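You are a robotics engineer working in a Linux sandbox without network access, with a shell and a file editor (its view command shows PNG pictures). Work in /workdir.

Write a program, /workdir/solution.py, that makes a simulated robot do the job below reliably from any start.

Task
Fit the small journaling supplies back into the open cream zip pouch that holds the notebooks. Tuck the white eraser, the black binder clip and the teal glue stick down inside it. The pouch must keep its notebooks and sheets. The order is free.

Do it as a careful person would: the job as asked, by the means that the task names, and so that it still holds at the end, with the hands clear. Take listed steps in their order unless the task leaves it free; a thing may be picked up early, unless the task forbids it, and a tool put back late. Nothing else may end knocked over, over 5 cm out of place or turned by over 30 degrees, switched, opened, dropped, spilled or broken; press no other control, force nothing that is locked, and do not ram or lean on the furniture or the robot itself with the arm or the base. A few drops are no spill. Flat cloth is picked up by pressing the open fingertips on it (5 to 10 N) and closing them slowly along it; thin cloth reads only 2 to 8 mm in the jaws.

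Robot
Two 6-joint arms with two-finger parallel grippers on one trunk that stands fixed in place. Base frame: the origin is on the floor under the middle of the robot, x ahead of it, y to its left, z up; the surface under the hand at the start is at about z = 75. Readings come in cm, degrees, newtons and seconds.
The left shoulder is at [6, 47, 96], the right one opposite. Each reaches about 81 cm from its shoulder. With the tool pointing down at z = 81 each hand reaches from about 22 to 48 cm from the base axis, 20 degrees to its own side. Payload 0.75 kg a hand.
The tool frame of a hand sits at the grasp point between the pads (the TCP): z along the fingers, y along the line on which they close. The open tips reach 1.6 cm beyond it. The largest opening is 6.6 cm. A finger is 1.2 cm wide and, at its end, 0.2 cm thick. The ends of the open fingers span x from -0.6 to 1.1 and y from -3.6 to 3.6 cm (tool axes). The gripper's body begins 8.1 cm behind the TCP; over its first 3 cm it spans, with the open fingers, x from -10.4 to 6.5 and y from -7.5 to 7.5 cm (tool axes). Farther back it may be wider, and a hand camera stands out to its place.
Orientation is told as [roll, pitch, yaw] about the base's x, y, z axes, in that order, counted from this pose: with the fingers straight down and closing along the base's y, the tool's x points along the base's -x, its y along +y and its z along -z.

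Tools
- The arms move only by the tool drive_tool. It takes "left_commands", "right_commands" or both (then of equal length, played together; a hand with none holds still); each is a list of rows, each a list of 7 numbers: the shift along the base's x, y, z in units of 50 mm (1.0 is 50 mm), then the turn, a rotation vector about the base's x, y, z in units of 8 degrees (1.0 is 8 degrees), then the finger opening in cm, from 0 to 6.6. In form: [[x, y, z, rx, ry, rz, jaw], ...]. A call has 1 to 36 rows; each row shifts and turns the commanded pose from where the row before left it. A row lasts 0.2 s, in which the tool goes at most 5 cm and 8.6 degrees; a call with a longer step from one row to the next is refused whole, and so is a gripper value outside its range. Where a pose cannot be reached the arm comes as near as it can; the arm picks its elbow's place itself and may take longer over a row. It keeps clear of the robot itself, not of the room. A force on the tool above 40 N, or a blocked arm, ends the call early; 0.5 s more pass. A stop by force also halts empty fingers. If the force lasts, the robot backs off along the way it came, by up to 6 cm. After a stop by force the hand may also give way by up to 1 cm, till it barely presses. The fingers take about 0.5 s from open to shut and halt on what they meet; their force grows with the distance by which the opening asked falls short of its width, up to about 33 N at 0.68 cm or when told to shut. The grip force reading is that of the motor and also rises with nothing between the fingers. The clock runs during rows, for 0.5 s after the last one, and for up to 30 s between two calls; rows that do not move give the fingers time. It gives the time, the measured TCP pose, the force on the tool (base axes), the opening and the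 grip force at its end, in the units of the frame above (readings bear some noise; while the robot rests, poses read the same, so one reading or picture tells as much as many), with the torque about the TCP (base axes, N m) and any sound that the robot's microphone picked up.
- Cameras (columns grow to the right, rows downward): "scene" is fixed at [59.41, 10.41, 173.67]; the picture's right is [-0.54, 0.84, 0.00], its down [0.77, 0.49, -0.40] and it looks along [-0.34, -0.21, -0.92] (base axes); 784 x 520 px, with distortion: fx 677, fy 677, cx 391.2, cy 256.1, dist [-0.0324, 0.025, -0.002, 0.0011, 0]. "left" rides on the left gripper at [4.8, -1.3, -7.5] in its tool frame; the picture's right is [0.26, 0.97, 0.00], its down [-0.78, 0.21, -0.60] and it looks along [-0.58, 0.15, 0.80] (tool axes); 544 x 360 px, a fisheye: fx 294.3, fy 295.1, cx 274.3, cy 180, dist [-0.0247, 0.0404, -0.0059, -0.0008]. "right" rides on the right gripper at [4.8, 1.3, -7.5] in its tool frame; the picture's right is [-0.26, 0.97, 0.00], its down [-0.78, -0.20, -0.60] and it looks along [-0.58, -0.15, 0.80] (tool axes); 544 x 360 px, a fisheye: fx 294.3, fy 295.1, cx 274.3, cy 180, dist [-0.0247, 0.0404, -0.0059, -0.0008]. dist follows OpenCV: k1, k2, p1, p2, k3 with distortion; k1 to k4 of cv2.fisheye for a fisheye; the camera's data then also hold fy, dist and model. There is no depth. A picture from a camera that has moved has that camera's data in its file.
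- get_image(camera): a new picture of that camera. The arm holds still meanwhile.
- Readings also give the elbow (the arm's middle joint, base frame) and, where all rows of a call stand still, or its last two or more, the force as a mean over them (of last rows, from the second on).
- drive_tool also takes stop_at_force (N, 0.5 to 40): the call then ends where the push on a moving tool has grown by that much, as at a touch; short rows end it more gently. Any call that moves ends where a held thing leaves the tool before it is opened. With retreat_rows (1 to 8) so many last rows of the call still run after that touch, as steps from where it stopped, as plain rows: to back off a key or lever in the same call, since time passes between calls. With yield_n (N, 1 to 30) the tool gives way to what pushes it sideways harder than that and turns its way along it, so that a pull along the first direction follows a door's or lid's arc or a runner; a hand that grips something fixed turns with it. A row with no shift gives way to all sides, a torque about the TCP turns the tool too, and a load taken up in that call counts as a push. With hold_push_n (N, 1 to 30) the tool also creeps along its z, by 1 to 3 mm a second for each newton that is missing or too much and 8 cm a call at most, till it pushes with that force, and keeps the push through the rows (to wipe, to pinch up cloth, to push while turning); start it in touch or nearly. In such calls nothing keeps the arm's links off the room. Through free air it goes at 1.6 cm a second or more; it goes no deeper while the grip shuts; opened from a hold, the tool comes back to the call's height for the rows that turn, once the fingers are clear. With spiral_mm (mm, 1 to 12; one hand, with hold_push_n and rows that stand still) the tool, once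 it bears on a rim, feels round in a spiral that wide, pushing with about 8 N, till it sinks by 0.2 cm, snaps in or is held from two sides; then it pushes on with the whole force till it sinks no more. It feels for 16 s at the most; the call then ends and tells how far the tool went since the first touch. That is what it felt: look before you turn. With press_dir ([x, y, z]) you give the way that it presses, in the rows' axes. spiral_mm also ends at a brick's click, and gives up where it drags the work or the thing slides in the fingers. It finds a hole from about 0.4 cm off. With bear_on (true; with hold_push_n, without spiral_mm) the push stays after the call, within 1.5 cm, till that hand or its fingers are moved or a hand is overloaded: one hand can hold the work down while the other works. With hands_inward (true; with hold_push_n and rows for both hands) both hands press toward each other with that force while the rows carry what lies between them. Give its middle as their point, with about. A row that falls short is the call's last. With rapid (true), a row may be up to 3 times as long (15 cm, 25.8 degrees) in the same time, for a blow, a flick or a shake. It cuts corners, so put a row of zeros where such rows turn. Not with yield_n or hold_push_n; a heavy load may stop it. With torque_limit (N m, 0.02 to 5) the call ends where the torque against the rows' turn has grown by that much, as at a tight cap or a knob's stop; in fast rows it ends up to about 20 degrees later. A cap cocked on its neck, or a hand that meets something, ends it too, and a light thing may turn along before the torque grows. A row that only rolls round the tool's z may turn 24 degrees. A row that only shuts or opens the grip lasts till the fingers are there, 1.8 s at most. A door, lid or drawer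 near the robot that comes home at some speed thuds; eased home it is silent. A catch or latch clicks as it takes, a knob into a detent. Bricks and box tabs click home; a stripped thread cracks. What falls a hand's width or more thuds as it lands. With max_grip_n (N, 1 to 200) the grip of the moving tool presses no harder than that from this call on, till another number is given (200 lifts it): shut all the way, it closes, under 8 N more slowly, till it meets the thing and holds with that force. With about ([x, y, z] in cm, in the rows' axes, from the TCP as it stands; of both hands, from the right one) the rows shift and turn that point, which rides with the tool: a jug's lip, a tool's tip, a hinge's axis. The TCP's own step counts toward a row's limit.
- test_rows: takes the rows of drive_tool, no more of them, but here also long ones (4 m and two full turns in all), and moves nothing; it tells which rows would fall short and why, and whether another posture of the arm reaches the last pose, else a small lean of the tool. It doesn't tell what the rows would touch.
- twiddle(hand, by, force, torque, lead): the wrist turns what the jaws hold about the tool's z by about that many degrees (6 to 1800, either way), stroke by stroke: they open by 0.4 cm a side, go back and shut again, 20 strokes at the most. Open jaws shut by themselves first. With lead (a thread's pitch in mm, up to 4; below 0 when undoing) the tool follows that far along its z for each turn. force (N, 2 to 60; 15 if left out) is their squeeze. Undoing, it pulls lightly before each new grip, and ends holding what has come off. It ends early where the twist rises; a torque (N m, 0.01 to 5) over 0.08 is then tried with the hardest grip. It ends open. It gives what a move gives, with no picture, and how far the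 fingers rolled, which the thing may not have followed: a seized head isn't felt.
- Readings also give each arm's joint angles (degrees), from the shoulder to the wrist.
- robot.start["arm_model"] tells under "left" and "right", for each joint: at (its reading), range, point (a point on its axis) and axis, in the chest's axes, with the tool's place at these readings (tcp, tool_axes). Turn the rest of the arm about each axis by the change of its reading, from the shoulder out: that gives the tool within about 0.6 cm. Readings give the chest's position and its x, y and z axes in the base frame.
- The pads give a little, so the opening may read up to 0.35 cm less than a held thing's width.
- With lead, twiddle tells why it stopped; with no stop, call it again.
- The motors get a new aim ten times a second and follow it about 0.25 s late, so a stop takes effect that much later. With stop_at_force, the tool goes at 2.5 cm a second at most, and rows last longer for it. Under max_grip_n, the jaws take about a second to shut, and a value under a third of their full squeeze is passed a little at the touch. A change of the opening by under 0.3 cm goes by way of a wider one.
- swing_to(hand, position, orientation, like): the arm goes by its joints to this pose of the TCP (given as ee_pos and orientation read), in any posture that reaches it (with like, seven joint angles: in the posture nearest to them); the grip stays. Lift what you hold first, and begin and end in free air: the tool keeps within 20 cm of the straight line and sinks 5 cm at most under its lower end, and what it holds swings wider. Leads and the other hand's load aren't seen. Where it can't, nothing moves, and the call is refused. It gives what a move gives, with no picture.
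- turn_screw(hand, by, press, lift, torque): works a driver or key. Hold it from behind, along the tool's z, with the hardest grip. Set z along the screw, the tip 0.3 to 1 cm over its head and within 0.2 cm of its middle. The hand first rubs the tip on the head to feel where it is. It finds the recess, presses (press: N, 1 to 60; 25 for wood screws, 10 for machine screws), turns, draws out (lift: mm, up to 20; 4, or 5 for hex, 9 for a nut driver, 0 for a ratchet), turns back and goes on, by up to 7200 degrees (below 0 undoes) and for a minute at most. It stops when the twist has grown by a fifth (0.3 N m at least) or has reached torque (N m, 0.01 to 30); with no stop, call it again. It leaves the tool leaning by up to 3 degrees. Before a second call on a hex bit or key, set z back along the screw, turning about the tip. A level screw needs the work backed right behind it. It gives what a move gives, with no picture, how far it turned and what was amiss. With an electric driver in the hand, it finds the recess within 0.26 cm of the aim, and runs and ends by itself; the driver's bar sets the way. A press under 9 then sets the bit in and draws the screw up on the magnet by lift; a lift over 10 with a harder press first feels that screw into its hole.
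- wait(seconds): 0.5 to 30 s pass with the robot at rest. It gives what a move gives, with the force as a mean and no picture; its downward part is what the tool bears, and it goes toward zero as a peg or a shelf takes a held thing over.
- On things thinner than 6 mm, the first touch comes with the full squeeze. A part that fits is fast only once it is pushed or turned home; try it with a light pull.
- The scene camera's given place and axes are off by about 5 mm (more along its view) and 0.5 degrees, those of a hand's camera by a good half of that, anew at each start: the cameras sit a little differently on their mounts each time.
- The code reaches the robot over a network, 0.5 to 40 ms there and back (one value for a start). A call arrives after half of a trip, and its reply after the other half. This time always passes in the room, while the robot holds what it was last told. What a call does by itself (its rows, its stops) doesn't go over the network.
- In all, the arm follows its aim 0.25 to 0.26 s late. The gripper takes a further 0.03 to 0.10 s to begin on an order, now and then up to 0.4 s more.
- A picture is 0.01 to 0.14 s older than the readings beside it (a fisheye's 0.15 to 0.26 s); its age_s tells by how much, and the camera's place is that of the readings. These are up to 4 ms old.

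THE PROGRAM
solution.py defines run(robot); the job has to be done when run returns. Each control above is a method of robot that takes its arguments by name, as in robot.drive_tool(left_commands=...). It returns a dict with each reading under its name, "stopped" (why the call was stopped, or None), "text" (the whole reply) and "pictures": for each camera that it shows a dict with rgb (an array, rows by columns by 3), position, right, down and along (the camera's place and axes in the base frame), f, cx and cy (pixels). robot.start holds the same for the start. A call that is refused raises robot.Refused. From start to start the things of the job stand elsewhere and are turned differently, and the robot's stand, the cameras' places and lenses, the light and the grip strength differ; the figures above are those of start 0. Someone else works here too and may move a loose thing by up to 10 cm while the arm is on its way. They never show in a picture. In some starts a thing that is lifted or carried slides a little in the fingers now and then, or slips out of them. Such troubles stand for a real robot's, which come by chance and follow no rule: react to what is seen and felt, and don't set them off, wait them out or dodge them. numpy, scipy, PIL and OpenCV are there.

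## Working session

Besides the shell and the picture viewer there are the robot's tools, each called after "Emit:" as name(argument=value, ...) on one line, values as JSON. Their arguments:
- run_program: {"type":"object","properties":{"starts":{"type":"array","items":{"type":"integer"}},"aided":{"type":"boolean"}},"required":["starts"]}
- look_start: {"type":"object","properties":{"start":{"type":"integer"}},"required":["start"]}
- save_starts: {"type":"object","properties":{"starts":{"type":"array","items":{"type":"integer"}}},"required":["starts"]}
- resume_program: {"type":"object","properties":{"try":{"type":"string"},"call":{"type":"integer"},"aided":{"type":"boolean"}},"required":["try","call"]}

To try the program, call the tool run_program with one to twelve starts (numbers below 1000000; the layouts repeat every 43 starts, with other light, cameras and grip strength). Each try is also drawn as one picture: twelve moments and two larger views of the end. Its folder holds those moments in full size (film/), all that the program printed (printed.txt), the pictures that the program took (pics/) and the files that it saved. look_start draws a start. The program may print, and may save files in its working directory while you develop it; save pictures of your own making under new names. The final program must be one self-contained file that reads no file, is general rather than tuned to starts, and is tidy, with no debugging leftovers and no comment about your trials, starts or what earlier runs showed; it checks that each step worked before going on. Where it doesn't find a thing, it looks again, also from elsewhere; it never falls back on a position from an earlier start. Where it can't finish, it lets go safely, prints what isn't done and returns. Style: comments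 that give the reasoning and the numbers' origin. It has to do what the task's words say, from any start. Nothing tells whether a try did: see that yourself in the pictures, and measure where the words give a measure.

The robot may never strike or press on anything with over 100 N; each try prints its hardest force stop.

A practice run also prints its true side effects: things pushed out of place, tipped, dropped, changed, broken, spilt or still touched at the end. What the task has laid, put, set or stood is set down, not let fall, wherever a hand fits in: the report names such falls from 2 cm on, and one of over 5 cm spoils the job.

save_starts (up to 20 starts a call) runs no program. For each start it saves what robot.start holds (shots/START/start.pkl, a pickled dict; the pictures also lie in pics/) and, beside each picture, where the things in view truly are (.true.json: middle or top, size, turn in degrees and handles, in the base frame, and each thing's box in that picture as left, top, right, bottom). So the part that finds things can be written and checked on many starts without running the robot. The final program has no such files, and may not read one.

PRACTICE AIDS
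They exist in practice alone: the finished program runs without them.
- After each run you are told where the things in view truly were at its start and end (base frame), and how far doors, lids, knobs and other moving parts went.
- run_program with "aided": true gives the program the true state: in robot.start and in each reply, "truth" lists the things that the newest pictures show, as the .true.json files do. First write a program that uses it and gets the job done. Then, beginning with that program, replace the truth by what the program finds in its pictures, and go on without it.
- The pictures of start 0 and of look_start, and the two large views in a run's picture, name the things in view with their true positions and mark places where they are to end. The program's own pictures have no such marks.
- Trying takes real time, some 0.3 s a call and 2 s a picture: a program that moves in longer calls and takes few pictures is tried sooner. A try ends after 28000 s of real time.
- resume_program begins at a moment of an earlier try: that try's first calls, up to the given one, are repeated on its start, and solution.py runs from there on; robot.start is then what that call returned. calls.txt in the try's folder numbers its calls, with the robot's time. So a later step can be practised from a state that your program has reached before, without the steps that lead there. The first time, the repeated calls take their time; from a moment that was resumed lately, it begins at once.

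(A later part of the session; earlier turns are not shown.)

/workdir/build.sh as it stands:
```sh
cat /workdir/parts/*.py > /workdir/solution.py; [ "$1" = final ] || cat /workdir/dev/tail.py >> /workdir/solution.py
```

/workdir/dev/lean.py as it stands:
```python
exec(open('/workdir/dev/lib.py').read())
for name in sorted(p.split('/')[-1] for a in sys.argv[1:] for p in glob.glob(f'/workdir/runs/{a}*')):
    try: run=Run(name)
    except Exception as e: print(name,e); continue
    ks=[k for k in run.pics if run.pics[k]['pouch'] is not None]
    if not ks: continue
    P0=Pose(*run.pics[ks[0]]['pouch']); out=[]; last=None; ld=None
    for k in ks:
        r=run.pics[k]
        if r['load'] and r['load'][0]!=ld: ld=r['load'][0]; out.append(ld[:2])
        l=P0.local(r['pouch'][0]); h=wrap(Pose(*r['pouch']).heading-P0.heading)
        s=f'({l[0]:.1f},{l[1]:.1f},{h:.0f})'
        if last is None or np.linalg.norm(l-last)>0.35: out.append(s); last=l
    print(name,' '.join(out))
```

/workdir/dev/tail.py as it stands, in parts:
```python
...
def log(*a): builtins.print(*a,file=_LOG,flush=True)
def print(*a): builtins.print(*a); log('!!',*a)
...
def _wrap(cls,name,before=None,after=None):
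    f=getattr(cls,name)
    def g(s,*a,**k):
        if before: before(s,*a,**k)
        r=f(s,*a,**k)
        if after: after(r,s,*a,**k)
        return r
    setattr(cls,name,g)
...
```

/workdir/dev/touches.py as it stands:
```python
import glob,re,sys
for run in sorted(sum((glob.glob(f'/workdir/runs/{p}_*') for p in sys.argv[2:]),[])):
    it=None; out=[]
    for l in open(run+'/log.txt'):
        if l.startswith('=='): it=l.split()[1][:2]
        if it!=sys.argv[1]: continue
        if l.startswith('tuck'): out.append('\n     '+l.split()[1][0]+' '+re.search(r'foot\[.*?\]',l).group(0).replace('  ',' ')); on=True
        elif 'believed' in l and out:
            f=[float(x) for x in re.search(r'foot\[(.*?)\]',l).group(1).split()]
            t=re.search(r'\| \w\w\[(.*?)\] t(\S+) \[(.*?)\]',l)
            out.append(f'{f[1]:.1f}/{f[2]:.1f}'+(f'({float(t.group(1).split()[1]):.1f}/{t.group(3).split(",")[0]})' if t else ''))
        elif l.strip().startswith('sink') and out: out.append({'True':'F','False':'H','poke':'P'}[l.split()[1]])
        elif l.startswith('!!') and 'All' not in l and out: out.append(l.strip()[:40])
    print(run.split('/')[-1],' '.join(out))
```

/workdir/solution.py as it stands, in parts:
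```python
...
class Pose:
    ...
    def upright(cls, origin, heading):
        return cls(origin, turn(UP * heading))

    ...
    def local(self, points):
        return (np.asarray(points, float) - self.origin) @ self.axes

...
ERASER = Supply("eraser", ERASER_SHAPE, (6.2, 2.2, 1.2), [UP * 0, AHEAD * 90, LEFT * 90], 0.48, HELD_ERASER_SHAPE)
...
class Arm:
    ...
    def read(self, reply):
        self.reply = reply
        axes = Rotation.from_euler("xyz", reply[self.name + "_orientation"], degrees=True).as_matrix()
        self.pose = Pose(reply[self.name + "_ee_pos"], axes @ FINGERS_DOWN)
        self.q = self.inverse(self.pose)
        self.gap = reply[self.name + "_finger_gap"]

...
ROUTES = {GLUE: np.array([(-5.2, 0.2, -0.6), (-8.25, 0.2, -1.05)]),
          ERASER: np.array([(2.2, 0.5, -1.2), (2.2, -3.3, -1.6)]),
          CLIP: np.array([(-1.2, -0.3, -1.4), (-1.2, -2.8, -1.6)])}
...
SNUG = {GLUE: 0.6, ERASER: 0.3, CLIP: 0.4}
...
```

```bash
cd /workdir && cat >> dev/tail.py <<'E'
_run2=run
def run(robot):
    p=np.array(robot.start['left_ee_pos']); r=np.array(robot.start['right_ee_pos'])
    def at(a,b): return np.linalg.norm(p-a)<0.4 and np.linalg.norm(r-b)<0.4
    if at([38.04,26.75,106.41],[28.56,-4.81,106.27]): ROUTES[ERASER]=np.array([(2.2,0.5,-0.7),(2.2,-3.55,-1.6)]); log('PERTURB a')
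    if at([29.9,19.03,111.05],[28.64,-4.63,106.22]): ROUTES[ERASER]=np.array([(2.2,0.5,-1.2),(2.2,-4.1,-1.6)]); log('PERTURB b')
    if at([30.02,18.86,111.67],[26.73,-11.29,106.39]): ROUTES[ERASER]=np.array([(2.2,0.5,-0.6),(2.2,-4.1,-1.6)]); SNUG[ERASER]=0; log('PERTURB c')
    _run2(robot)
_wrap(Job,'straighten',before=lambda s,a:(_S.update(_tp=_S['truth'].get('canvas zip pouch',{}).get('centre')),log('  straighten?',s.upright.local(s.pouch.origin).round(1),_S['_tp'])))
E
sh build.sh && python -c "import ast;ast.parse(open('solution.py').read())" && python -c "
import importlib.util,os
os.chdir('/tmp')
s=importlib.util.spec_from_file_location('s','/workdir/solution.py');m=importlib.util.module_from_spec(s);s.loader.exec_module(m);print('ok')"
```

```text
ok
```

Emit:
run_program(starts=[174,190,194,161,162,163,164,165,166,167], aided=true)

```text
start 174: the program ran to its end; ended at 386 s after 320 calls; force stops 0; side effects: none; picture: runs/036_start174/film.png
truly, at the start (base frame, cm): glue stick middle [36.6, 18.6, 79.8], turned 123.0 degrees; canvas zip pouch middle [62.1, -0.5, 80.8]; eraser middle [22.7, 17.5, 75.6], turned -91.0 degrees; binder clip middle [30.1, -13.0, 75.8], turned -140.0 degrees; sticker sheet middle [61.3, -3.0, 80.7], its own corners [[55.5, -2.3, 75.1], [67.0, -3.9, 75.1], [67.1, -3.5, 86.2], [55.6, -2.0, 86.2]], 10% lying open; sticker sheet middle [61.3, -2.8, 80.5], its own corners [[55.2, -2.1, 75.1], [67.3, -3.7, 75.1], [67.4, -3.5, 85.9], [55.3, -1.9, 85.9]], 10% lying open; grey notebook middle [62.0, -2.0, 80.2], turned 83.0 degrees; grey notebook cover middle [62.2, -1.2, 80.3], turned to -0.0 degrees (shut 0.0, open 180.0); yellow notebook middle [62.7, -0.6, 80.8], turned 82.0 degrees; yellow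 notebook cover middle [62.8, 0.1, 80.7], turned to 0.0 degrees (shut 0.0, open 180.0); white memo book middle [62.9, 1.0, 80.3], turned -90.0 degrees; black sticker album cover middle [62.9, 2.2, 80.0], turned to -0.0 degrees (shut 0.0, open 180.0); white memo book cover middle [63.0, 1.7, 80.4], turned to -0.0 degrees (shut 0.0, open 180.0); black sticker album middle [62.9, 1.9, 79.9], turned -97.0 degrees; pen middle [51.0, -27.1, 76.0], turned -142.0 degrees; pink sticker book cover middle [54.4, -23.4, 75.5], turned to -0.0 degrees (shut 0.0, open 180.0)
truly, at the end (base frame, cm): glue stick middle [54.0, 0.1, 81.1], turned 68.0 degrees; canvas zip pouch middle [62.1, -0.8, 80.6]; eraser middle [63.3, -3.5, 78.5], turned -2.0 degrees; binder clip middle [59.2, -3.4, 77.8], turned 173.0 degrees
truly, parts that move: grey notebook cover turns from 0 (shut) to 180 (open) degrees: -0 at the start, -0 to -0 on the way, -0 at the end; yellow notebook cover turns from 0 (shut) to 180 (open) degrees: 0 at the start, 0 to 0 on the way, -0 at the end; black sticker album cover turns from 0 (shut) to 180 (open) degrees: -0 at the start, -0 to -0 on the way, -0 at the end; white memo book cover turns from 0 (shut) to 180 (open) degrees: -0 at the start, -0 to -0 on the way, -0 at the end; pink sticker book cover turns from 0 (shut) to 180 (open) degrees: -0 at the start, -0 to -0 on the way, -0 at the end; zip pull turns from 0 (shut) to 25 (open) degrees: -5.5 at the start, -5.5 to 25 on the way, 25 at the end; key ring turns from 0 (shut) to 120 (open) degrees: -3.5 at the start, -31.6 to -3.5 on the way, -23.7 at the end; lobster clasp turns from 0 (shut) to 110 (open) degrees: -21.8 at the start, -22.8 to -14.8 on the way, -16.7 at the end
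All three are in the pouch.

start 190: the program ran to its end; ended at 391 s after 330 calls; force stops 1, the hardest at 40 N; side effects: none; picture: runs/036_start190/film.png
truly, at the start (base frame, cm): glue stick middle [51.7, 25.0, 79.8], turned 134.0 degrees; canvas zip pouch middle [62.1, -0.5, 80.8]; eraser middle [27.0, 17.4, 75.6], turned -27.0 degrees; binder clip middle [36.7, -15.1, 75.8], turned -159.0 degrees; sticker sheet middle [61.3, -3.0, 80.7], its own corners [[55.5, -2.3, 75.1], [67.0, -3.9, 75.1], [67.1, -3.5, 86.2], [55.6, -2.0, 86.2]], 10% lying open; sticker sheet middle [61.3, -2.8, 80.5], its own corners [[55.2, -2.1, 75.1], [67.3, -3.7, 75.1], [67.4, -3.5, 85.9], [55.3, -1.9, 85.9]], 10% lying open; kraft card middle [61.6, -3.2, 80.7], its own corners [[57.2, -2.8, 75.1], [66.1, -3.9, 75.1], [66.1, -3.5, 86.3], [57.2, -2.4, 86.3]], 12% lying open; grey notebook middle [62.0, -2.0, 80.2], turned 83.0 degrees; grey notebook cover middle [62.2, -1.2, 80.3], turned to -0.0 degrees (shut 0.0, open 180.0); yellow notebook middle [62.7, -0.6, 80.8], turned 82.0 degrees; yellow notebook cover middle [62.8, 0.1, 80.7], turned to 0.0 degrees (shut 0.0, open 180.0); white memo book middle [62.9, 1.0, 80.3], turned -90.0 degrees; pen middle [51.0, -27.1, 76.0], turned -142.0 degrees; white memo book cover middle [63.0, 1.7, 80.4], turned to -0.0 degrees (shut 0.0, open 180.0); black sticker album middle [62.9, 1.9, 79.9], turned -97.0 degrees; black sticker album cover middle [62.9, 2.2, 80.0], turned to -0.0 degrees (shut 0.0, open 180.0)
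truly, at the end (base frame, cm): glue stick middle [54.0, -0.4, 81.2], turned 99.0 degrees; canvas zip pouch middle [62.2, -1.2, 80.6]; eraser middle [63.8, -4.3, 78.7], turned 97.0 degrees; binder clip middle [59.3, -3.6, 78.2], turned 174.0 degrees
truly, parts that move: grey notebook cover turns from 0 (shut) to 180 (open) degrees: -0 at the start, -0 to -0 on the way, -0 at the end; yellow notebook cover turns from 0 (shut) to 180 (open) degrees: 0 at the start, 0 to 0 on the way, -0 at the end; white memo book cover turns from 0 (shut) to 180 (open) degrees: -0 at the start, -0 to -0 on the way, -0 at the end; black sticker album cover turns from 0 (shut) to 180 (open) degrees: -0 at the start, -0 to -0 on the way, -0 at the end; zip pull turns from 0 (shut) to 25 (open) degrees: -5.5 at the start, -5.5 to 25 on the way, 25 at the end; key ring turns from 0 (shut) to 120 (open) degrees: -3.5 at the start, -32.6 to -3.4 on the way, -29.3 at the end; lobster clasp turns from 0 (shut) to 110 (open) degrees: -22.7 at the start, -33.1 to -20.4 on the way, -25.2 at the end; pink sticker book cover turns from 0 (shut) to 180 (open) degrees: -0 at the start, -0 to -0 on the way, -0 at the end
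All three are in the pouch.

start 194: the program ran to its end; ended at 210 s after 175 calls; force stops 0; side effects: grey notebook was pushed out of place; yellow notebook was pushed out of place; sticker album was pushed out of place; memo book was pushed out of place; pouch was pushed out of place; sticker sheet was pushed out of place; picture: runs/036_start194/film.png
truly, at the start (base frame, cm): glue stick middle [26.8, 17.7, 79.8], turned -148.0 degrees; canvas zip pouch middle [57.1, -5.5, 80.8]; eraser middle [38.0, -8.5, 75.6], turned -121.0 degrees; binder clip middle [27.7, 5.2, 75.8], turned 131.0 degrees; sticker sheet middle [56.3, -7.9, 80.7], its own corners [[50.5, -7.3, 75.1], [62.0, -8.9, 75.1], [62.1, -8.5, 86.2], [50.6, -7.0, 86.2]], 10% lying open; sticker sheet middle [56.3, -7.8, 80.5], its own corners [[50.2, -7.1, 75.1], [62.3, -8.7, 75.1], [62.4, -8.5, 85.9], [50.3, -6.9, 85.9]], 10% lying open; kraft card middle [56.6, -8.2, 80.7], its own corners [[52.2, -7.8, 75.1], [61.1, -8.9, 75.1], [61.1, -8.5, 86.3], [52.2, -7.4, 86.3]], 12% lying open; grey notebook middle [57.0, -7.0, 80.2], turned 83.0 degrees; grey notebook cover middle [57.2, -6.2, 80.3], turned to -0.0 degrees (shut 0.0, open 180.0); yellow notebook middle [57.7, -5.6, 80.8], turned 82.0 degrees; yellow notebook cover middle [57.8, -4.9, 80.7], turned to 0.0 degrees (shut 0.0, open 180.0); white memo book middle [57.9, -3.9, 80.3], turned -90.0 degrees; pen middle [46.0, -32.1, 76.0], turned -142.0 degrees; white memo book cover middle [58.0, -3.3, 80.4], turned to -0.0 degrees (shut 0.0, open 180.0); black sticker album middle [57.9, -3.0, 79.9], turned -97.0 degrees; black sticker album cover middle [57.9, -2.8, 80.0], turned to -0.0 degrees (shut 0.0, open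 180.0)
truly, at the end (base frame, cm): glue stick middle [46.0, -13.9, 76.6], turned 170.0 degrees; canvas zip pouch middle [54.5, -14.4, 78.2]; binder clip middle [27.7, 5.2, 75.8], turned 131.0 degrees
truly, parts that move: grey notebook cover turns from 0 (shut) to 180 (open) degrees: -0 at the start, -0 to -0 on the way, -0 at the end; yellow notebook cover turns from 0 (shut) to 180 (open) degrees: 0 at the start, 0 to 0 on the way, -0 at the end; white memo book cover turns from 0 (shut) to 180 (open) degrees: -0 at the start, -0 to -0 on the way, -0 at the end; black sticker album cover turns from 0 (shut) to 180 (open) degrees: -0 at the start, -0 to -0 on the way, -0 at the end; zip pull turns from 0 (shut) to 25 (open) degrees: -5.5 at the start, -14.6 to 25 on the way, -14.6 at the end; key ring turns from 0 (shut) to 120 (open) degrees: -3.5 at the start, -52.7 to 11.7 on the way, 11.7 at the end; pink sticker book cover turns from 0 (shut) to 180 (open) degrees: -0 at the start, -0 to -0 on the way, -0 at the end; acrylic charm turns from 0 (shut) to 120 (open) degrees: -78.9 at the start, -78.9 to -43.3 on the way, -43.3 at the end
pouch tipped

start 161: the program ran to its end; ended at 337 s after 293 calls; force stops 0; side effects: none; picture: runs/036_start161/film.png
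truly, at the start (base frame, cm): glue stick middle [44.9, -1.5, 79.8], turned -78.0 degrees; canvas zip pouch middle [67.1, -5.5, 80.8]; eraser middle [46.0, -8.8, 75.6], turned -175.0 degrees; binder clip middle [31.2, -23.1, 75.8], turned 178.0 degrees
truly, at the end (base frame, cm): glue stick middle [58.8, -5.1, 80.8], turned -42.0 degrees; canvas zip pouch middle [66.9, -5.9, 80.6]; eraser middle [69.7, -8.7, 76.5], turned -8.0 degrees
truly, parts that move: grey notebook cover turns from 0 (shut) to 180 (open) degrees: -0 at the start, -0 to -0 on the way, -0 at the end; white memo book cover turns from 0 (shut) to 180 (open) degrees: -0 at the start, -0 to -0 on the way, -0 at the end; black sticker album cover turns from 0 (shut) to 180 (open) degrees: -0 at the start, -0 to -0 on the way, -0 at the end; yellow notebook cover turns from 0 (shut) to 180 (open) degrees: 0 at the start, 0 to 0.1 on the way, -0 at the end; zip pull turns from 0 (shut) to 25 (open) degrees: -5.5 at the start, -5.5 to 25 on the way, 25 at the end; pink sticker book cover turns from 0 (shut) to 180 (open) degrees: -0 at the start, -0 to -0 on the way, -0 at the end; key ring turns from 0 (shut) to 120 (open) degrees: -3.5 at the start, -32.9 to -3.5 on the way, -30.1 at the end; lobster clasp turns from 0 (shut) to 110 (open) degrees: -1.4 at the start, -18.4 to -1.4 on the way, -18.4 at the end
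All three are in the pouch.

start 162: the program ran to its end; ended at 436 s after 357 calls; force stops 0; side effects: none; picture: runs/036_start162/film.png
truly, at the start (base frame, cm): glue stick middle [49.3, 8.5, 79.8], turned -167.0 degrees; canvas zip pouch middle [67.1, -15.5, 80.8]; eraser middle [32.5, -3.9, 75.6], turned -86.0 degrees; binder clip middle [30.6, -16.7, 75.8], turned -89.0 degrees
truly, at the end (base frame, cm): glue stick middle [59.1, -14.7, 80.9], turned 159.0 degrees; canvas zip pouch middle [67.1, -15.8, 80.6]; binder clip middle [62.5, -18.0, 80.5], turned 171.0 degrees
truly, parts that move: white memo book cover turns from 0 (shut) to 180 (open) degrees: -0 at the start, -0 to -0 on the way, -0 at the end; yellow notebook cover turns from 0 (shut) to 180 (open) degrees: 0 at the start, 0 to 0.1 on the way, -0 at the end; grey notebook cover turns from 0 (shut) to 180 (open) degrees: -0 at the start, -0 to -0 on the way, -0 at the end; zip pull turns from 0 (shut) to 25 (open) degrees: -5.5 at the start, -5.5 to 25 on the way, 25 at the end; key ring turns from 0 (shut) to 120 (open) degrees: -3.5 at the start, -29.5 to -3.3 on the way, -26.9 at the end; lobster clasp turns from 0 (shut) to 110 (open) degrees: -1.4 at the start, -20.7 to -1.4 on the way, -17.5 at the end; jump ring turns from 0 (shut) to 110 (open) degrees: 2.7 at the start, 2.7 to 94.1 on the way, 94 at the end; black sticker album cover turns from 0 (shut) to 180 (open) degrees: -0 at the start, -0 to -0 on the way, -0 at the end
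All three are in the pouch.

start 163: the program ran to its end; ended at 433 s after 368 calls; force stops 0; side effects: none; picture: runs/036_start163/film.png
truly, at the start (base frame, cm): glue stick middle [39.8, 21.0, 79.8], turned 19.0 degrees; canvas zip pouch middle [57.1, -5.5, 80.8]; eraser middle [37.2, 14.0, 75.6], turned 176.0 degrees; binder clip middle [24.5, -17.0, 75.8], turned 147.0 degrees; sticker sheet middle [56.3, -7.9, 80.7], its own corners [[50.5, -7.3, 75.1], [62.0, -8.9, 75.1], [62.1, -8.5, 86.2], [50.6, -7.0, 86.2]], 10% lying open; sticker sheet middle [56.3, -7.8, 80.5], its own corners [[50.2, -7.1, 75.1], [62.3, -8.7, 75.1], [62.4, -8.5, 85.9], [50.3, -6.9, 85.9]], 10% lying open; kraft card middle [56.6, -8.2, 80.7], its own corners [[52.2, -7.8, 75.1], [61.1, -8.9, 75.1], [61.1, -8.5, 86.3], [52.2, -7.4, 86.3]], 12% lying open; grey notebook middle [57.0, -7.0, 80.2], turned 83.0 degrees; grey notebook cover middle [57.2, -6.2, 80.3], turned to -0.0 degrees (shut 0.0, open 180.0); yellow notebook middle [57.7, -5.6, 80.8], turned 82.0 degrees; yellow notebook cover middle [57.8, -4.9, 80.7], turned to 0.0 degrees (shut 0.0, open 180.0); white memo book middle [57.9, -3.9, 80.3], turned -90.0 degrees; white memo book cover middle [58.0, -3.3, 80.4], turned to -0.0 degrees (shut 0.0, open 180.0); black sticker album middle [57.9, -3.0, 79.9], turned -97.0 degrees; black sticker album cover middle [57.9, -2.8, 80.0], turned to -0.0 degrees (shut 0.0, open 180.0); pen middle [46.0, -32.1, 76.0], turned -142.0 degrees
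truly, at the end (base frame, cm): glue stick middle [49.1, -4.2, 80.9], turned -72.0 degrees; canvas zip pouch middle [57.2, -5.7, 80.6]; eraser middle [61.2, -8.8, 79.1], turned -8.0 degrees; binder clip middle [53.6, -8.4, 81.0], turned 172.0 degrees
truly, parts that move: grey notebook cover turns from 0 (shut) to 180 (open) degrees: -0 at the start, -0 to -0 on the way, -0 at the end; yellow notebook cover turns from 0 (shut) to 180 (open) degrees: 0 at the start, 0 to 0 on the way, -0 at the end; white memo book cover turns from 0 (shut) to 180 (open) degrees: -0 at the start, -0 to -0 on the way, -0 at the end; black sticker album cover turns from 0 (shut) to 180 (open) degrees: -0 at the start, -0 to -0 on the way, -0 at the end; zip pull turns from 0 (shut) to 25 (open) degrees: -5.5 at the start, -5.5 to 25 on the way, 25 at the end; key ring turns from 0 (shut) to 120 (open) degrees: -3.5 at the start, -26.5 to -3.5 on the way, -22.2 at the end; lobster clasp turns from 0 (shut) to 110 (open) degrees: -16.9 at the start, -20.1 to -15.2 on the way, -15.5 at the end; pink sticker book cover turns from 0 (shut) to 180 (open) degrees: -0 at the start, -0 to -0 on the way, -0 at the end
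eraser: it is no longer where it was
All three are in the pouch.

start 164: the program ran to its end; ended at 317 s after 277 calls; force stops 0; side effects: none; picture: runs/036_start164/film.png
truly, at the start (base frame, cm): glue stick middle [35.6, 26.0, 79.8], turned 131.0 degrees; canvas zip pouch middle [58.4, 36.5, 80.8]; eraser middle [29.8, 5.7, 75.6], turned -100.0 degrees; binder clip middle [47.2, 9.2, 75.8], turned -132.0 degrees; white memo book cover middle [57.5, 38.6, 80.4], turned to -0.0 degrees (shut 0.0, open 180.0); zip pull middle [66.3, 41.0, 87.7], turned to -5.5 degrees (shut 0.0, open 25.0); black sticker album cover middle [57.1, 39.0, 80.0], turned to -0.0 degrees (shut 0.0, open 180.0); white memo book middle [57.9, 38.1, 80.3], turned -45.0 degrees; yellow notebook cover middle [58.5, 37.4, 80.7], turned to 0.0 degrees (shut 0.0, open 180.0); black sticker album middle [57.2, 38.8, 79.9], turned -52.0 degrees; yellow notebook middle [58.9, 36.9, 80.8], turned 127.0 degrees; grey notebook cover middle [58.9, 36.0, 80.3], turned to -0.0 degrees (shut 0.0, open 180.0); sticker sheet middle [59.6, 34.2, 80.7], its own corners [[55.0, 30.5, 75.1], [64.3, 37.5, 75.1], [64.0, 37.9, 86.2], [54.8, 30.8, 86.2]], 10% lying open; sticker sheet middle [59.5, 34.3, 80.5], its own corners [[54.7, 30.5, 75.1], [64.4, 37.9, 75.1], [64.2, 38.1, 85.9], [54.5, 30.7, 85.9]], 10% lying open; grey notebook middle [59.4, 35.4, 80.2], turned 128.0 degrees; kraft card middle [60.0, 34.3, 80.7], its own corners [[56.6, 31.3, 75.1], [63.6, 36.9, 75.1], [63.4, 37.2, 86.3], [56.3, 31.7, 86.3]], 12% lying open
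truly, at the end (base frame, cm): glue stick middle [51.8, 31.6, 80.8], turned 102.0 degrees; canvas zip pouch middle [58.5, 36.2, 80.6]; eraser middle [63.8, 37.2, 76.8], turned -142.0 degrees; binder clip middle [58.6, 33.3, 78.3], turned 38.0 degrees
truly, parts that move: white memo book cover turns from 0 (shut) to 180 (open) degrees: -0 at the start, -0 to -0 on the way, -0 at the end; zip pull turns from 0 (shut) to 25 (open) degrees: -5.5 at the start, -5.5 to 25 on the way, 25 at the end; black sticker album cover turns from 0 (shut) to 180 (open) degrees: -0 at the start, -0 to -0 on the way, -0 at the end; yellow notebook cover turns from 0 (shut) to 180 (open) degrees: 0 at the start, 0 to 0 on the way, -0 at the end; grey notebook cover turns from 0 (shut) to 180 (open) degrees: -0 at the start, -0 to -0 on the way, -0 at the end; key ring turns from 0 (shut) to 120 (open) degrees: -3.5 at the start, -30.2 to -3.5 on the way, -26.3 at the end; pink sticker book cover turns from 0 (shut) to 180 (open) degrees: -0 at the start, -0 to -0 on the way, -0 at the end; lobster clasp turns from 0 (shut) to 110 (open) degrees: -19.2 at the start, -20.2 to -12.8 on the way, -13.6 at the end
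All three are in the pouch.

start 165: the program ran to its end; ended at 368 s after 322 calls; force stops 0; side effects: none; picture: runs/036_start165/film.png
truly, at the start (base frame, cm): glue stick middle [47.5, 27.8, 79.8], turned -164.0 degrees; canvas zip pouch middle [62.1, 4.5, 80.8]; eraser middle [39.5, 15.0, 75.6], turned -111.0 degrees; binder clip middle [27.5, -4.5, 75.8], turned 172.0 degrees; white memo book cover middle [63.0, 6.7, 80.4], turned to -0.0 degrees (shut 0.0, open 180.0); black sticker album cover middle [62.9, 7.2, 80.0], turned to -0.0 degrees (shut 0.0, open 180.0); black sticker album middle [62.9, 7.0, 79.9], turned -97.0 degrees; white memo book middle [62.9, 6.1, 80.3], turned -90.0 degrees; yellow notebook cover middle [62.8, 5.1, 80.7], turned to 0.0 degrees (shut 0.0, open 180.0); yellow notebook middle [62.7, 4.4, 80.8], turned 82.0 degrees; grey notebook cover middle [62.2, 3.8, 80.3], turned to -0.0 degrees (shut 0.0, open 180.0); sticker sheet middle [61.3, 2.1, 80.7], its own corners [[55.5, 2.7, 75.1], [67.0, 1.1, 75.1], [67.1, 1.5, 86.2], [55.6, 3.0, 86.2]], 10% lying open; sticker sheet middle [61.3, 2.2, 80.5], its own corners [[55.2, 2.9, 75.1], [67.3, 1.3, 75.1], [67.4, 1.5, 85.9], [55.3, 3.1, 85.9]], 10% lying open; grey notebook middle [62.0, 3.0, 80.2], turned 83.0 degrees; kraft card middle [61.6, 1.8, 80.7], its own corners [[57.2, 2.2, 75.1], [66.1, 1.1, 75.1], [66.1, 1.5, 86.3], [57.2, 2.6, 86.3]], 12% lying open; pen middle [51.0, -22.1, 76.0], turned -142.0 degrees
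truly, at the end (base frame, cm): glue stick middle [53.8, 5.5, 80.8], turned 114.0 degrees; canvas zip pouch middle [61.9, 4.3, 80.6]; eraser middle [66.6, 1.3, 76.2], turned 174.0 degrees; binder clip middle [59.4, 2.1, 81.4], turned -6.0 degrees
truly, parts that move: white memo book cover turns from 0 (shut) to 180 (open) degrees: -0 at the start, -0 to -0 on the way, -0 at the end; black sticker album cover turns from 0 (shut) to 180 (open) degrees: -0 at the start, -0 to -0 on the way, -0 at the end; yellow notebook cover turns from 0 (shut) to 180 (open) degrees: 0 at the start, 0 to 0 on the way, -0 at the end; grey notebook cover turns from 0 (shut) to 180 (open) degrees: -0 at the start, -0 to -0 on the way, -0 at the end; pink sticker book cover turns from 0 (shut) to 180 (open) degrees: -0 at the start, -0 to -0 on the way, -0 at the end; zip pull turns from 0 (shut) to 25 (open) degrees: -5.5 at the start, -5.5 to 25 on the way, 25 at the end; key ring turns from 0 (shut) to 120 (open) degrees: -3.5 at the start, -25.5 to -3.5 on the way, -22.7 at the end; lobster clasp turns from 0 (shut) to 110 (open) degrees: -18.7 at the start, -18.8 to -13.4 on the way, -13.4 at the end
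All three are in the pouch.

start 166: the program ran to its end; ended at 504 s after 392 calls; force stops 0; side effects: none; picture: runs/036_start166/film.png
truly, at the start (base frame, cm): glue stick middle [57.6, 13.2, 79.8], turned -160.0 degrees; canvas zip pouch middle [62.1, -5.5, 80.8]; eraser middle [39.5, -1.3, 75.6], turned -93.0 degrees; binder clip middle [38.2, -23.4, 75.8], turned -36.0 degrees; index card middle [44.8, 61.0, 75.0], its own corners [[41.1, 66.2, 75.0], [41.1, 55.7, 75.0], [48.5, 55.7, 75.0], [48.5, 66.2, 75.0]], 100% lying open; pen middle [51.0, -32.1, 76.0], turned -142.0 degrees; sketch pad middle [56.0, 64.0, 75.4], turned -90.0 degrees; mesh pen pouch middle [53.2, -33.5, 76.5]; pink sticker book cover middle [54.4, -28.4, 75.5], turned to -0.0 degrees (shut 0.0, open 180.0); brush pen middle [53.7, -32.7, 76.1], turned 43.0 degrees; pink sticker book middle [54.3, -28.3, 75.2], turned -45.0 degrees; highlighter middle [55.9, -33.7, 76.5], turned 43.0 degrees; pen middle [56.2, -36.0, 76.1], turned -137.0 degrees; sticker sheet middle [61.3, -7.9, 80.7], its own corners [[55.5, -7.3, 75.1], [67.0, -8.9, 75.1], [67.1, -8.5, 86.2], [55.6, -7.0, 86.2]], 10% lying open; kraft card middle [61.6, -8.2, 80.7], its own corners [[57.2, -7.8, 75.1], [66.1, -8.9, 75.1], [66.1, -8.5, 86.3], [57.2, -7.4, 86.3]], 12% lying open; sticker sheet middle [61.3, -7.8, 80.5], its own corners [[55.2, -7.1, 75.1], [67.3, -8.7, 75.1], [67.4, -8.5, 85.9], [55.3, -6.9, 85.9]], 10% lying open
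truly, at the end (base frame, cm): glue stick middle [53.9, -4.6, 80.9], turned 131.0 degrees; canvas zip pouch middle [62.0, -5.8, 80.6]; eraser middle [64.4, -8.8, 78.5], turned -24.0 degrees; binder clip middle [60.5, -8.6, 83.5], turned 174.0 degrees
truly, parts that move: pink sticker book cover turns from 0 (shut) to 180 (open) degrees: -0 at the start, -0 to -0 on the way, -0 at the end; white memo book cover turns from 0 (shut) to 180 (open) degrees: -0 at the start, -0 to -0 on the way, -0 at the end; yellow notebook cover turns from 0 (shut) to 180 (open) degrees: 0 at the start, 0 to 0.1 on the way, -0 at the end; zip pull turns from 0 (shut) to 25 (open) degrees: -5.5 at the start, -5.5 to 25 on the way, 25 at the end; key ring turns from 0 (shut) to 120 (open) degrees: -3.5 at the start, -31.4 to -2.4 on the way, -25.9 at the end; lobster clasp turns from 0 (shut) to 110 (open) degrees: -1.4 at the start, -19.1 to -1.4 on the way, -17.3 at the end; acrylic charm turns from 0 (shut) to 120 (open) degrees: -6.6 at the start, -89.1 to -6.6 on the way, -89.1 at the end; grey notebook cover turns from 0 (shut) to 180 (open) degrees: 0 at the start, 0 to 0 on the way, -0 at the end
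glue stick: it slipped out of the fingers
eraser: it slipped out of the fingers
eraser: it is no longer where it was
All three are in the pouch.

start 167: the program ran to its end; ended at 427 s after 352 calls; force stops 0; side effects: none; picture: runs/036_start167/film.png
truly, at the start (base frame, cm): glue stick middle [46.1, 30.2, 79.8], turned -106.0 degrees; canvas zip pouch middle [67.1, -5.5, 80.8]; eraser middle [47.2, 13.6, 75.6], turned -5.0 degrees; binder clip middle [30.9, -9.1, 75.8], turned 9.0 degrees
truly, at the end (base frame, cm): glue stick middle [59.0, -5.0, 81.0], turned -108.0 degrees; canvas zip pouch middle [67.1, -5.9, 80.6]; eraser middle [69.8, -8.9, 76.5], turned 172.0 degrees; binder clip middle [65.1, -8.3, 79.9], turned 172.0 degrees
truly, parts that move: black sticker album cover turns from 0 (shut) to 180 (open) degrees: -0 at the start, -0 to -0 on the way, -0 at the end; white memo book cover turns from 0 (shut) to 180 (open) degrees: -0 at the start, -0 to -0 on the way, -0 at the end; yellow notebook cover turns from 0 (shut) to 180 (open) degrees: 0 at the start, 0 to 0 on the way, -0 at the end; grey notebook cover turns from 0 (shut) to 180 (open) degrees: -0 at the start, -0 to -0 on the way, -0 at the end; zip pull turns from 0 (shut) to 25 (open) degrees: -5.5 at the start, -5.5 to 25 on the way, 25 at the end; key ring turns from 0 (shut) to 120 (open) degrees: -3.5 at the start, -31.2 to -3.5 on the way, -30.5 at the end; lobster clasp turns from 0 (shut) to 110 (open) degrees: -1.4 at the start, -22 to -1.4 on the way, -15.7 at the end; chain link turns from 0 (shut) to 110 (open) degrees: 0.3 at the start, -16.4 to 0.3 on the way, -16.4 at the end
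All three are in the pouch.
```

```bash
cd /workdir; grep -h "PERTURB" runs/036_*/log.txt; grep "straighten?" runs/036_*/log.txt; python dev/lean.py 036; sed -n '/== eraser/,$p' runs/036_start194/log.txt | cut -c1-220
```

```text
PERTURB a
PERTURB b
PERTURB c
runs/036_start161/log.txt:  straighten? [0. 0. 0.] [67.1, -5.5, 80.8]
runs/036_start161/log.txt:  straighten? [-0.  -0.2  0. ] [67.0, -5.5, 80.7]
runs/036_start161/log.txt:  straighten? [-0.4 -0.5  0. ] [66.9, -5.8, 80.6]
runs/036_start162/log.txt:  straighten? [0. 0. 0.] [67.1, -15.5, 80.8]
runs/036_start162/log.txt:  straighten? [-0.  -0.1  0. ] [67.2, -15.6, 80.7]
runs/036_start162/log.txt:  straighten? [-0.2 -0.2  0. ] [67.1, -15.8, 80.6]
runs/036_start163/log.txt:  straighten? [0. 0. 0.] [57.1, -5.5, 80.8]
runs/036_start163/log.txt:  straighten? [ 0.4 -0.   0. ] [57.2, -5.4, 80.6]
runs/036_start163/log.txt:  straighten? [-0.  -0.2  0. ] [57.2, -5.6, 80.6]
runs/036_start164/log.txt:  straighten? [0. 0. 0.] [58.4, 36.5, 80.8]
runs/036_start164/log.txt:  straighten? [ 0.2 -0.5  0. ] [58.4, 36.4, 80.6]
runs/036_start164/log.txt:  straighten? [-0.1 -0.5  0. ] [58.5, 36.3, 80.6]
runs/036_start165/log.txt:  straighten? [0. 0. 0.] [62.1, 4.5, 80.8]
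runs/036_start165/log.txt:  straighten? [ 0.2 -0.   0. ] [62.1, 4.5, 80.7]
runs/036_start165/log.txt:  straighten? [-0.2  0.1  0. ] [62.0, 4.5, 80.7]
runs/036_start166/log.txt:  straighten? [-0. -0.  0.] [62.1, -5.5, 80.8]
runs/036_start166/log.txt:  straighten? [ 0.  -0.1  0. ] [62.1, -5.5, 80.6]
runs/036_start166/log.txt:  straighten? [ 0.  -0.1  0. ] [62.1, -5.5, 80.6]
runs/036_start166/log.txt:  straighten? [-0.1 -0.1  0. ] [62.1, -5.6, 80.6]
runs/036_start167/log.txt:  straighten? [0.1 0.  0. ] [67.1, -5.5, 80.8]
runs/036_start167/log.txt:  straighten? [0.4 0.1 0. ] [67.3, -5.5, 80.7]
runs/036_start167/log.txt:  straighten? [ 0.2 -0.3  0. ] [67.2, -5.7, 80.6]
runs/036_start174/log.txt:  straighten? [0. 0. 0.] [62.1, -0.5, 80.8]
runs/036_start174/log.txt:  straighten? [ 0.3 -0.3  0. ] [62.2, -0.5, 80.7]
runs/036_start174/log.txt:  straighten? [ 0.  -0.5  0. ] [62.2, -0.7, 80.7]
runs/036_start190/log.txt:  straighten? [0. 0. 0.] [62.1, -0.5, 80.8]
runs/036_start190/log.txt:  straighten? [ 0.4 -0.3  0. ] [62.3, -0.7, 80.7]
runs/036_start190/log.txt:  straighten? [ 0.1 -0.7  0. ] [62.2, -0.9, 80.6]
runs/036_start194/log.txt:  straighten? [0. 0. 0.] [57.1, -5.5, 80.8]
runs/036_start194/log.txt:  straighten? [ 0.1 -0.3  0. ] [57.1, -5.6, 80.6]
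036_start161 (0.0,0.0,0) gl er (-0.4,-0.5,-0) bi
036_start162 (0.0,0.0,0) gl er bi
036_start163 (0.0,0.0,0) gl (0.5,-0.1,-0) er (0.1,-0.2,0) bi
036_start164 (0.0,0.0,0) gl (0.2,-0.4,0) er bi (-0.3,-0.4,1)
036_start165 (0.0,0.0,0) gl er bi
036_start166 (0.0,0.0,0) gl er bi
036_start167 (0.0,0.0,0) gl (0.4,0.1,-1) er (0.2,-0.3,1) bi
036_start174 (0.0,0.0,0) gl (0.2,-0.4,1) er bi
036_start190 (0.0,0.0,0) gl (0.3,-0.3,1) er (0.2,-0.7,3) bi
036_start194 (0.0,0.0,0) gl er
== eraser t=99.0
  081_scene find_pouch ca q0.48 r0.00 v1.00 d[ 0. -0.  0.] w[0. 0. 0.]
  081_scene cand er 0.71/0.82@[38 -8]* true [38.0, -8.5, 75.6] -121.0
  084_right cand er 0.66/0.92@[39 -7]* true [38.0, -8.5, 75.6] -121.0
  084_right cand bi 0.44/0.26@[61 54] 
  081_scene sharpened er q0.71 r0.82 v1.00 d[ 0.9 -0.1 -0. ] w[ 0.  0. -3.]
  located [38.  -7.8 75.6] -118
take right hd76 tilt38 open6.0 cost7.0 comfort23 q[  42.   33.  114.   89.   20. -117.]
  087_right take er q0.67 r0.87 v1.00 d[ 0.8 -0.3 -0.8] w[-1. -0.  1.]
  089_right take er q0.62 r0.77 v1.00 d[-0.2 -0.3  0.1] w[0. 0. 0.]
  091_right take er q0.60 r0.65 v1.00 d[0.  0.1 0.1] w[ 1. -0.  1.]
   sink False
  taken gap 2.11 foot[-3.1 -0.   4.3] tilt52
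  straighten? [ 0.1 -0.3  0. ] [57.1, -5.6, 80.6]
  103_right sight_pouch ca q0.54 r0.00 v0.69 d[-0.8 -0.7 -0.4] w[-2. -1.  3.]
  105_right sight_pouch ca q0.54 r0.00 v1.00 d[-0.5 -0.4 -0.6] w[-2. -1.  2.]
  107_right check_load foot[-3.3 -0.3  4.6] tilt50 lean-1
tuck right q[31. 32. 81. 58. 41. 89.] tilt50 foot[-3.3 -0.3  4.6]
   believed centre[-4.9 -0.5 92.7] foot[-4.6 -0.4 89.6] | er[-4.5 -0.9 92.6] t93 [89.4, 95.8] kr-2.7 gr-1.6 ye-0.1
   believed centre[ 1.9  0.3 91.2] foot[ 2.2  0.4 88.1] | er[ 2.2  0.3 91.2] t94 [88.0, 94.4] kr-2.7 gr-1.6 ye-0.1
   sink False
   believed centre[ 1.7 -0.  89. ] foot[ 1.9  0.  85.9] | er[ 2. -0. 89.] t93 [85.9, 92.1] kr-2.8 gr-1.6 ye-0.2
   hop
   believed centre[ 1.6 -0.2 89.1] foot[ 1.8 -0.2 86. ] | er[ 1.9 -0.2 89.1] t92 [85.9, 92.2] kr-2.7 gr-1.6 ye-0.2
   hop
   believed centre[ 1.6 -0.1 89.5] foot[ 1.7 -0.1 86.4] | er[ 1.8 -0.2 89.5] t92 [86.4, 92.6] kr-2.7 gr-1.6 ye-0.2
   believed centre[ 1.8 -4.  88.5] foot[ 2.1 -3.9 85.5] | er[ 2.5 -4.  88.6] t94 [85.4, 91.7] kr-3.7 gr-1.7 ye-0.3
   sink True
   believed centre[ 1.6 -4.2 87. ] foot[ 1.8 -4.1 83.9] | er[ 2.3 -4.2 87. ] t94 [83.8, 90.1] kr-3.9 gr-1.9 ye-0.5
   sink True
   believed centre[ 2.1 -4.1 84.5] foot[ 2.4 -4.  81.5] | er[ 2.8 -4.1 84.5] t97 [81.3, 87.7] kr-4.6 gr-2.2 ye-0.9
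   gone True 1.21
  true pouch [ 54.5 -14.4   0. ] -11
  END gl[-8.4 -1.1 76.6] t91 [74.7, 78.4] | er[ 2.8 -1.2 75.8] t173 [75.0, 76.7] | bi[-30.1  14.1  75.8] t0 [75.0, 76.7] [54.5, -14.4, 78.2]
  confirm eraser t=202.6
!! TIPPED
!! pouch tipped
cpu 26
```

```bash
cd /workdir && python dev/touches.py er 036 | cut -c1-400; python dev/touches.py bi 036 | cut -c1-400
```

```text
036_start161 
     r foot[-3.3 -0.2 4.1] 0.0/89.3(0.2/89.4) 0.5/88.1(0.5/88.4) H 0.2/85.6(0.2/85.9) 0.0/85.7(0.2/86.1) 0.1/86.1(0.2/86.5) -3.1/85.7(-3.2/85.9) F -3.4/84.3(-3.5/84.4) F -2.9/82.5(-3.1/82.5)
036_start162 
     r foot[-4.1 -0.2 4.8] -0.5/87.9(-0.3/88.1) 0.5/88.1(0.6/88.5) H 0.2/85.5(0.4/85.9) 0.1/85.8(0.4/86.2) 0.1/85.9(0.4/86.3) -3.1/85.6(-3.0/85.9) F -3.2/83.9(-3.1/84.2) F -3.0/81.0(-3.0/81.2)
036_start163 
     r foot[-3.2 0.1 4.1] 1.2/88.7(1.6/88.3) 0.5/88.1(0.9/87.6) H 0.2/86.4(0.6/85.9) 0.2/86.6(0.6/86.1) 0.2/86.7(0.6/86.2) 0.2/86.7(0.6/86.3) -3.4/86.5(-3.0/86.0) F -3.6/85.2(-3.2/84.7) F -3.1/82.6(-2.8/82.1)
036_start164 
     l foot[-3.4 -0.2 4.2] 0.4/89.5(-0.0/89.8) 0.4/88.2(0.1/88.4) H 0.8/85.5(0.3/85.9) 0.9/86.1(0.5/86.3) -3.4/85.4(-3.7/85.8) F -3.5/84.3(-3.9/84.6) F -2.9/81.4(-3.3/81.7)
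036_start165 
     l foot[-3.9 0.1 4.6] 0.6/89.3(0.5/88.3) 0.5/88.2(0.2/87.3) H 0.7/86.6(0.3/85.9) 0.8/87.1(0.4/86.3) -3.0/86.6(-3.3/85.7) F -3.0/85.5(-3.3/84.6) F -2.9/82.5(-3.1/81.6)
036_start166 
     r foot[-3.7 0.1 4.6] 0.1/88.3(0.1/87.8) 0.5/88.2(0.4/87.7) H 0.1/86.4(0.1/85.9) -0.0/86.4(0.0/85.9) 0.1/86.7(0.1/86.2) 0.1/86.8(0.1/86.3) -3.3/86.5(-3.3/86.0) F -3.6/85.3(-3.6/84.8) F -3.1/82.4(-3.0/81.9)
036_start167 
     r foot[-3.7 -0.3 4.1] 0.6/88.0(1.0/87.4) 0.4/88.1(0.7/87.5) H 0.2/86.5(0.5/85.9) 0.1/86.7(0.4/86.1) 0.1/86.9(0.4/86.3) -3.4/86.6(-3.2/86.0) F -3.6/85.1(-3.4/84.5) F -3.3/82.5(-3.1/81.9)
036_start174 
     r foot[-3.9 -0.2 3.9] -0.2/88.0(-0.5/87.9) 0.5/88.2(0.2/88.0) H 0.1/86.0(-0.1/85.9) 0.0/86.6(-0.2/86.5) -3.3/85.7(-3.7/85.5) F -3.6/83.6(-3.8/83.5) F -2.9/82.2(-3.3/82.0)
036_start190 
     r foot[-3.5 0.3 4.3] -0.6/88.7(-1.3/88.5) 0.5/88.1(-0.1/87.9) H 0.1/86.0(-0.4/85.9) 0.1/86.1(-0.4/85.9) 0.1/86.5(-0.4/86.3) -4.2/86.0(-4.6/85.9) F -4.5/84.6(-4.8/84.6) F -3.7/82.4(-4.1/82.4)
036_start194 
     r foot[-3.3 -0.3 4.6] -0.4/89.6(-0.9/89.4) 0.4/88.1(0.3/88.0) H 0.0/85.9(-0.0/85.9) -0.2/86.0(-0.2/85.9) -0.1/86.4(-0.2/86.4) -3.9/85.5(-4.0/85.4) F -4.1/83.9(-4.2/83.8) F -4.0/81.5(-4.1/81.3) !! TIPPED !! pouch tipped
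036_start161 
     r foot[-2.6 -0.2 3.9] 1.6/88.7(-0.1/88.6) -0.2/88.3(-1.9/88.2) H -0.6/85.1(-2.2/85.1) -0.9/85.1(-2.5/85.1) -0.9/85.3(-2.4/85.3) -0.8/85.6(-2.3/85.6) -2.6/85.4(-4.4/85.2) F -2.8/84.2(-4.5/84.0) F -2.3/82.2(-4.1/82.0) P -1.9/84.5(-3.1/74.3) H -2.3/82.6(-3.1/74.3)
036_start162 
     r foot[-3.3 0.2 4.2] 0.1/88.8(-1.5/88.7) -0.3/88.1(-2.0/88.1) H -0.7/85.1(-2.2/85.1) -0.7/85.4(-2.2/85.4) -0.7/85.8(-2.2/85.8) -2.6/85.6(-4.3/85.6) F -2.7/83.6(-4.3/83.6) F -2.1/81.7(-3.9/81.6) P -2.0/83.9(-3.2/78.2) F -2.1/81.5(-3.3/77.9)
036_start163 
     r foot[-3.1 0.2 3.6] 0.5/89.3(0.9/89.2) -0.3/88.1(0.1/88.0) H -0.6/85.8(-0.2/85.7) -0.8/86.2(-0.4/86.1) -3.0/86.0(-2.6/86.0) H -3.1/85.3(-2.7/85.2) -3.2/85.4(-2.8/85.3) -3.2/85.8(-2.9/85.7) -3.2/85.9(-2.8/85.8) F -3.3/84.4(-2.9/84.4) F -2.9/83.0(-2.4/82.9) P -2.7/84.9(-3.3/77.8) F -2.8/82.9(-3.3/77.8)
036_start164 
     l foot[-3.1 -0.5 4. ] -0.2/88.9(-0.2/88.8) -0.2/88.2(-0.2/88.1) H 0.0/85.7(0.0/85.6) 0.1/86.5(0.1/86.4) -2.8/85.8(-2.8/85.8) F -2.9/84.6(-2.8/84.6) F -2.4/82.4(-2.4/82.3) P -2.5/84.6(-2.7/81.4) F -2.1/81.7(-2.7/75.6)
036_start165 
     l foot[-3.1 0.  4.2] 0.2/89.0(0.6/88.7) -0.3/88.1(0.2/87.9) H -0.0/85.8(0.4/85.6) 0.1/85.9(0.4/85.7) 0.1/86.4(0.4/86.2) -2.6/86.0(-2.2/85.7) F -2.6/84.8(-2.2/84.5) F -2.4/82.8(-2.0/82.5) P -2.2/84.6(-2.6/78.9) H -2.1/82.7(-2.7/78.7)
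036_start166 
     r foot[-3.2 0.1 4.2] 0.2/88.6(-0.8/89.1) -0.3/88.2(-1.2/88.8) H -0.7/84.8(-1.6/85.3) -0.9/85.1(-1.7/85.5) -0.9/85.1(-1.7/85.6) -2.4/85.1(-3.4/85.5) F -2.7/84.0(-3.6/84.5) F -2.1/81.4(-3.0/81.8) P -2.1/83.2(-3.1/81.4) H -2.3/81.3(-3.4/80.7)
036_start167 
     r foot[-3.1 -0.2 4. ] 0.8/88.5(-0.3/88.4) -0.2/88.2(-1.3/88.0) H -0.7/85.2(-1.6/85.1) -0.8/85.7(-1.8/85.5) -2.6/85.5(-3.7/85.3) F -2.7/84.0(-3.8/83.9) F -2.4/81.9(-3.4/81.8) P -2.2/84.4(-3.0/76.8) F -2.3/82.0(-3.0/76.8)
036_start174 
     r foot[-3.6 -0.2 3.5] -0.4/88.5(-1.2/88.3) -0.3/88.3(-1.1/88.1) H -0.8/85.2(-1.4/85.1) -0.9/86.0(-1.6/85.9) -2.7/85.6(-3.4/85.4) F -3.0/83.9(-3.7/83.7) F -2.1/82.4(-2.9/82.2) P -1.9/84.8(-3.3/75.0) F -2.0/82.5(-3.4/75.0)
036_start190 
     r foot[-2.7 0.1 4.1] 0.1/88.3(-1.4/87.9) -0.3/88.2(-1.6/87.8) H -0.7/85.5(-1.9/85.1) -0.9/85.6(-2.1/85.3) -0.9/85.7(-2.1/85.4) -0.8/86.3(-2.0/86.0) -2.7/85.8(-3.9/85.5) F -2.9/84.5(-4.1/84.2) F -2.3/82.6(-3.5/82.3) P -2.1/85.3(-3.4/81.0) F -2.2/82.7(-3.6/79.4)
036_start194 
```

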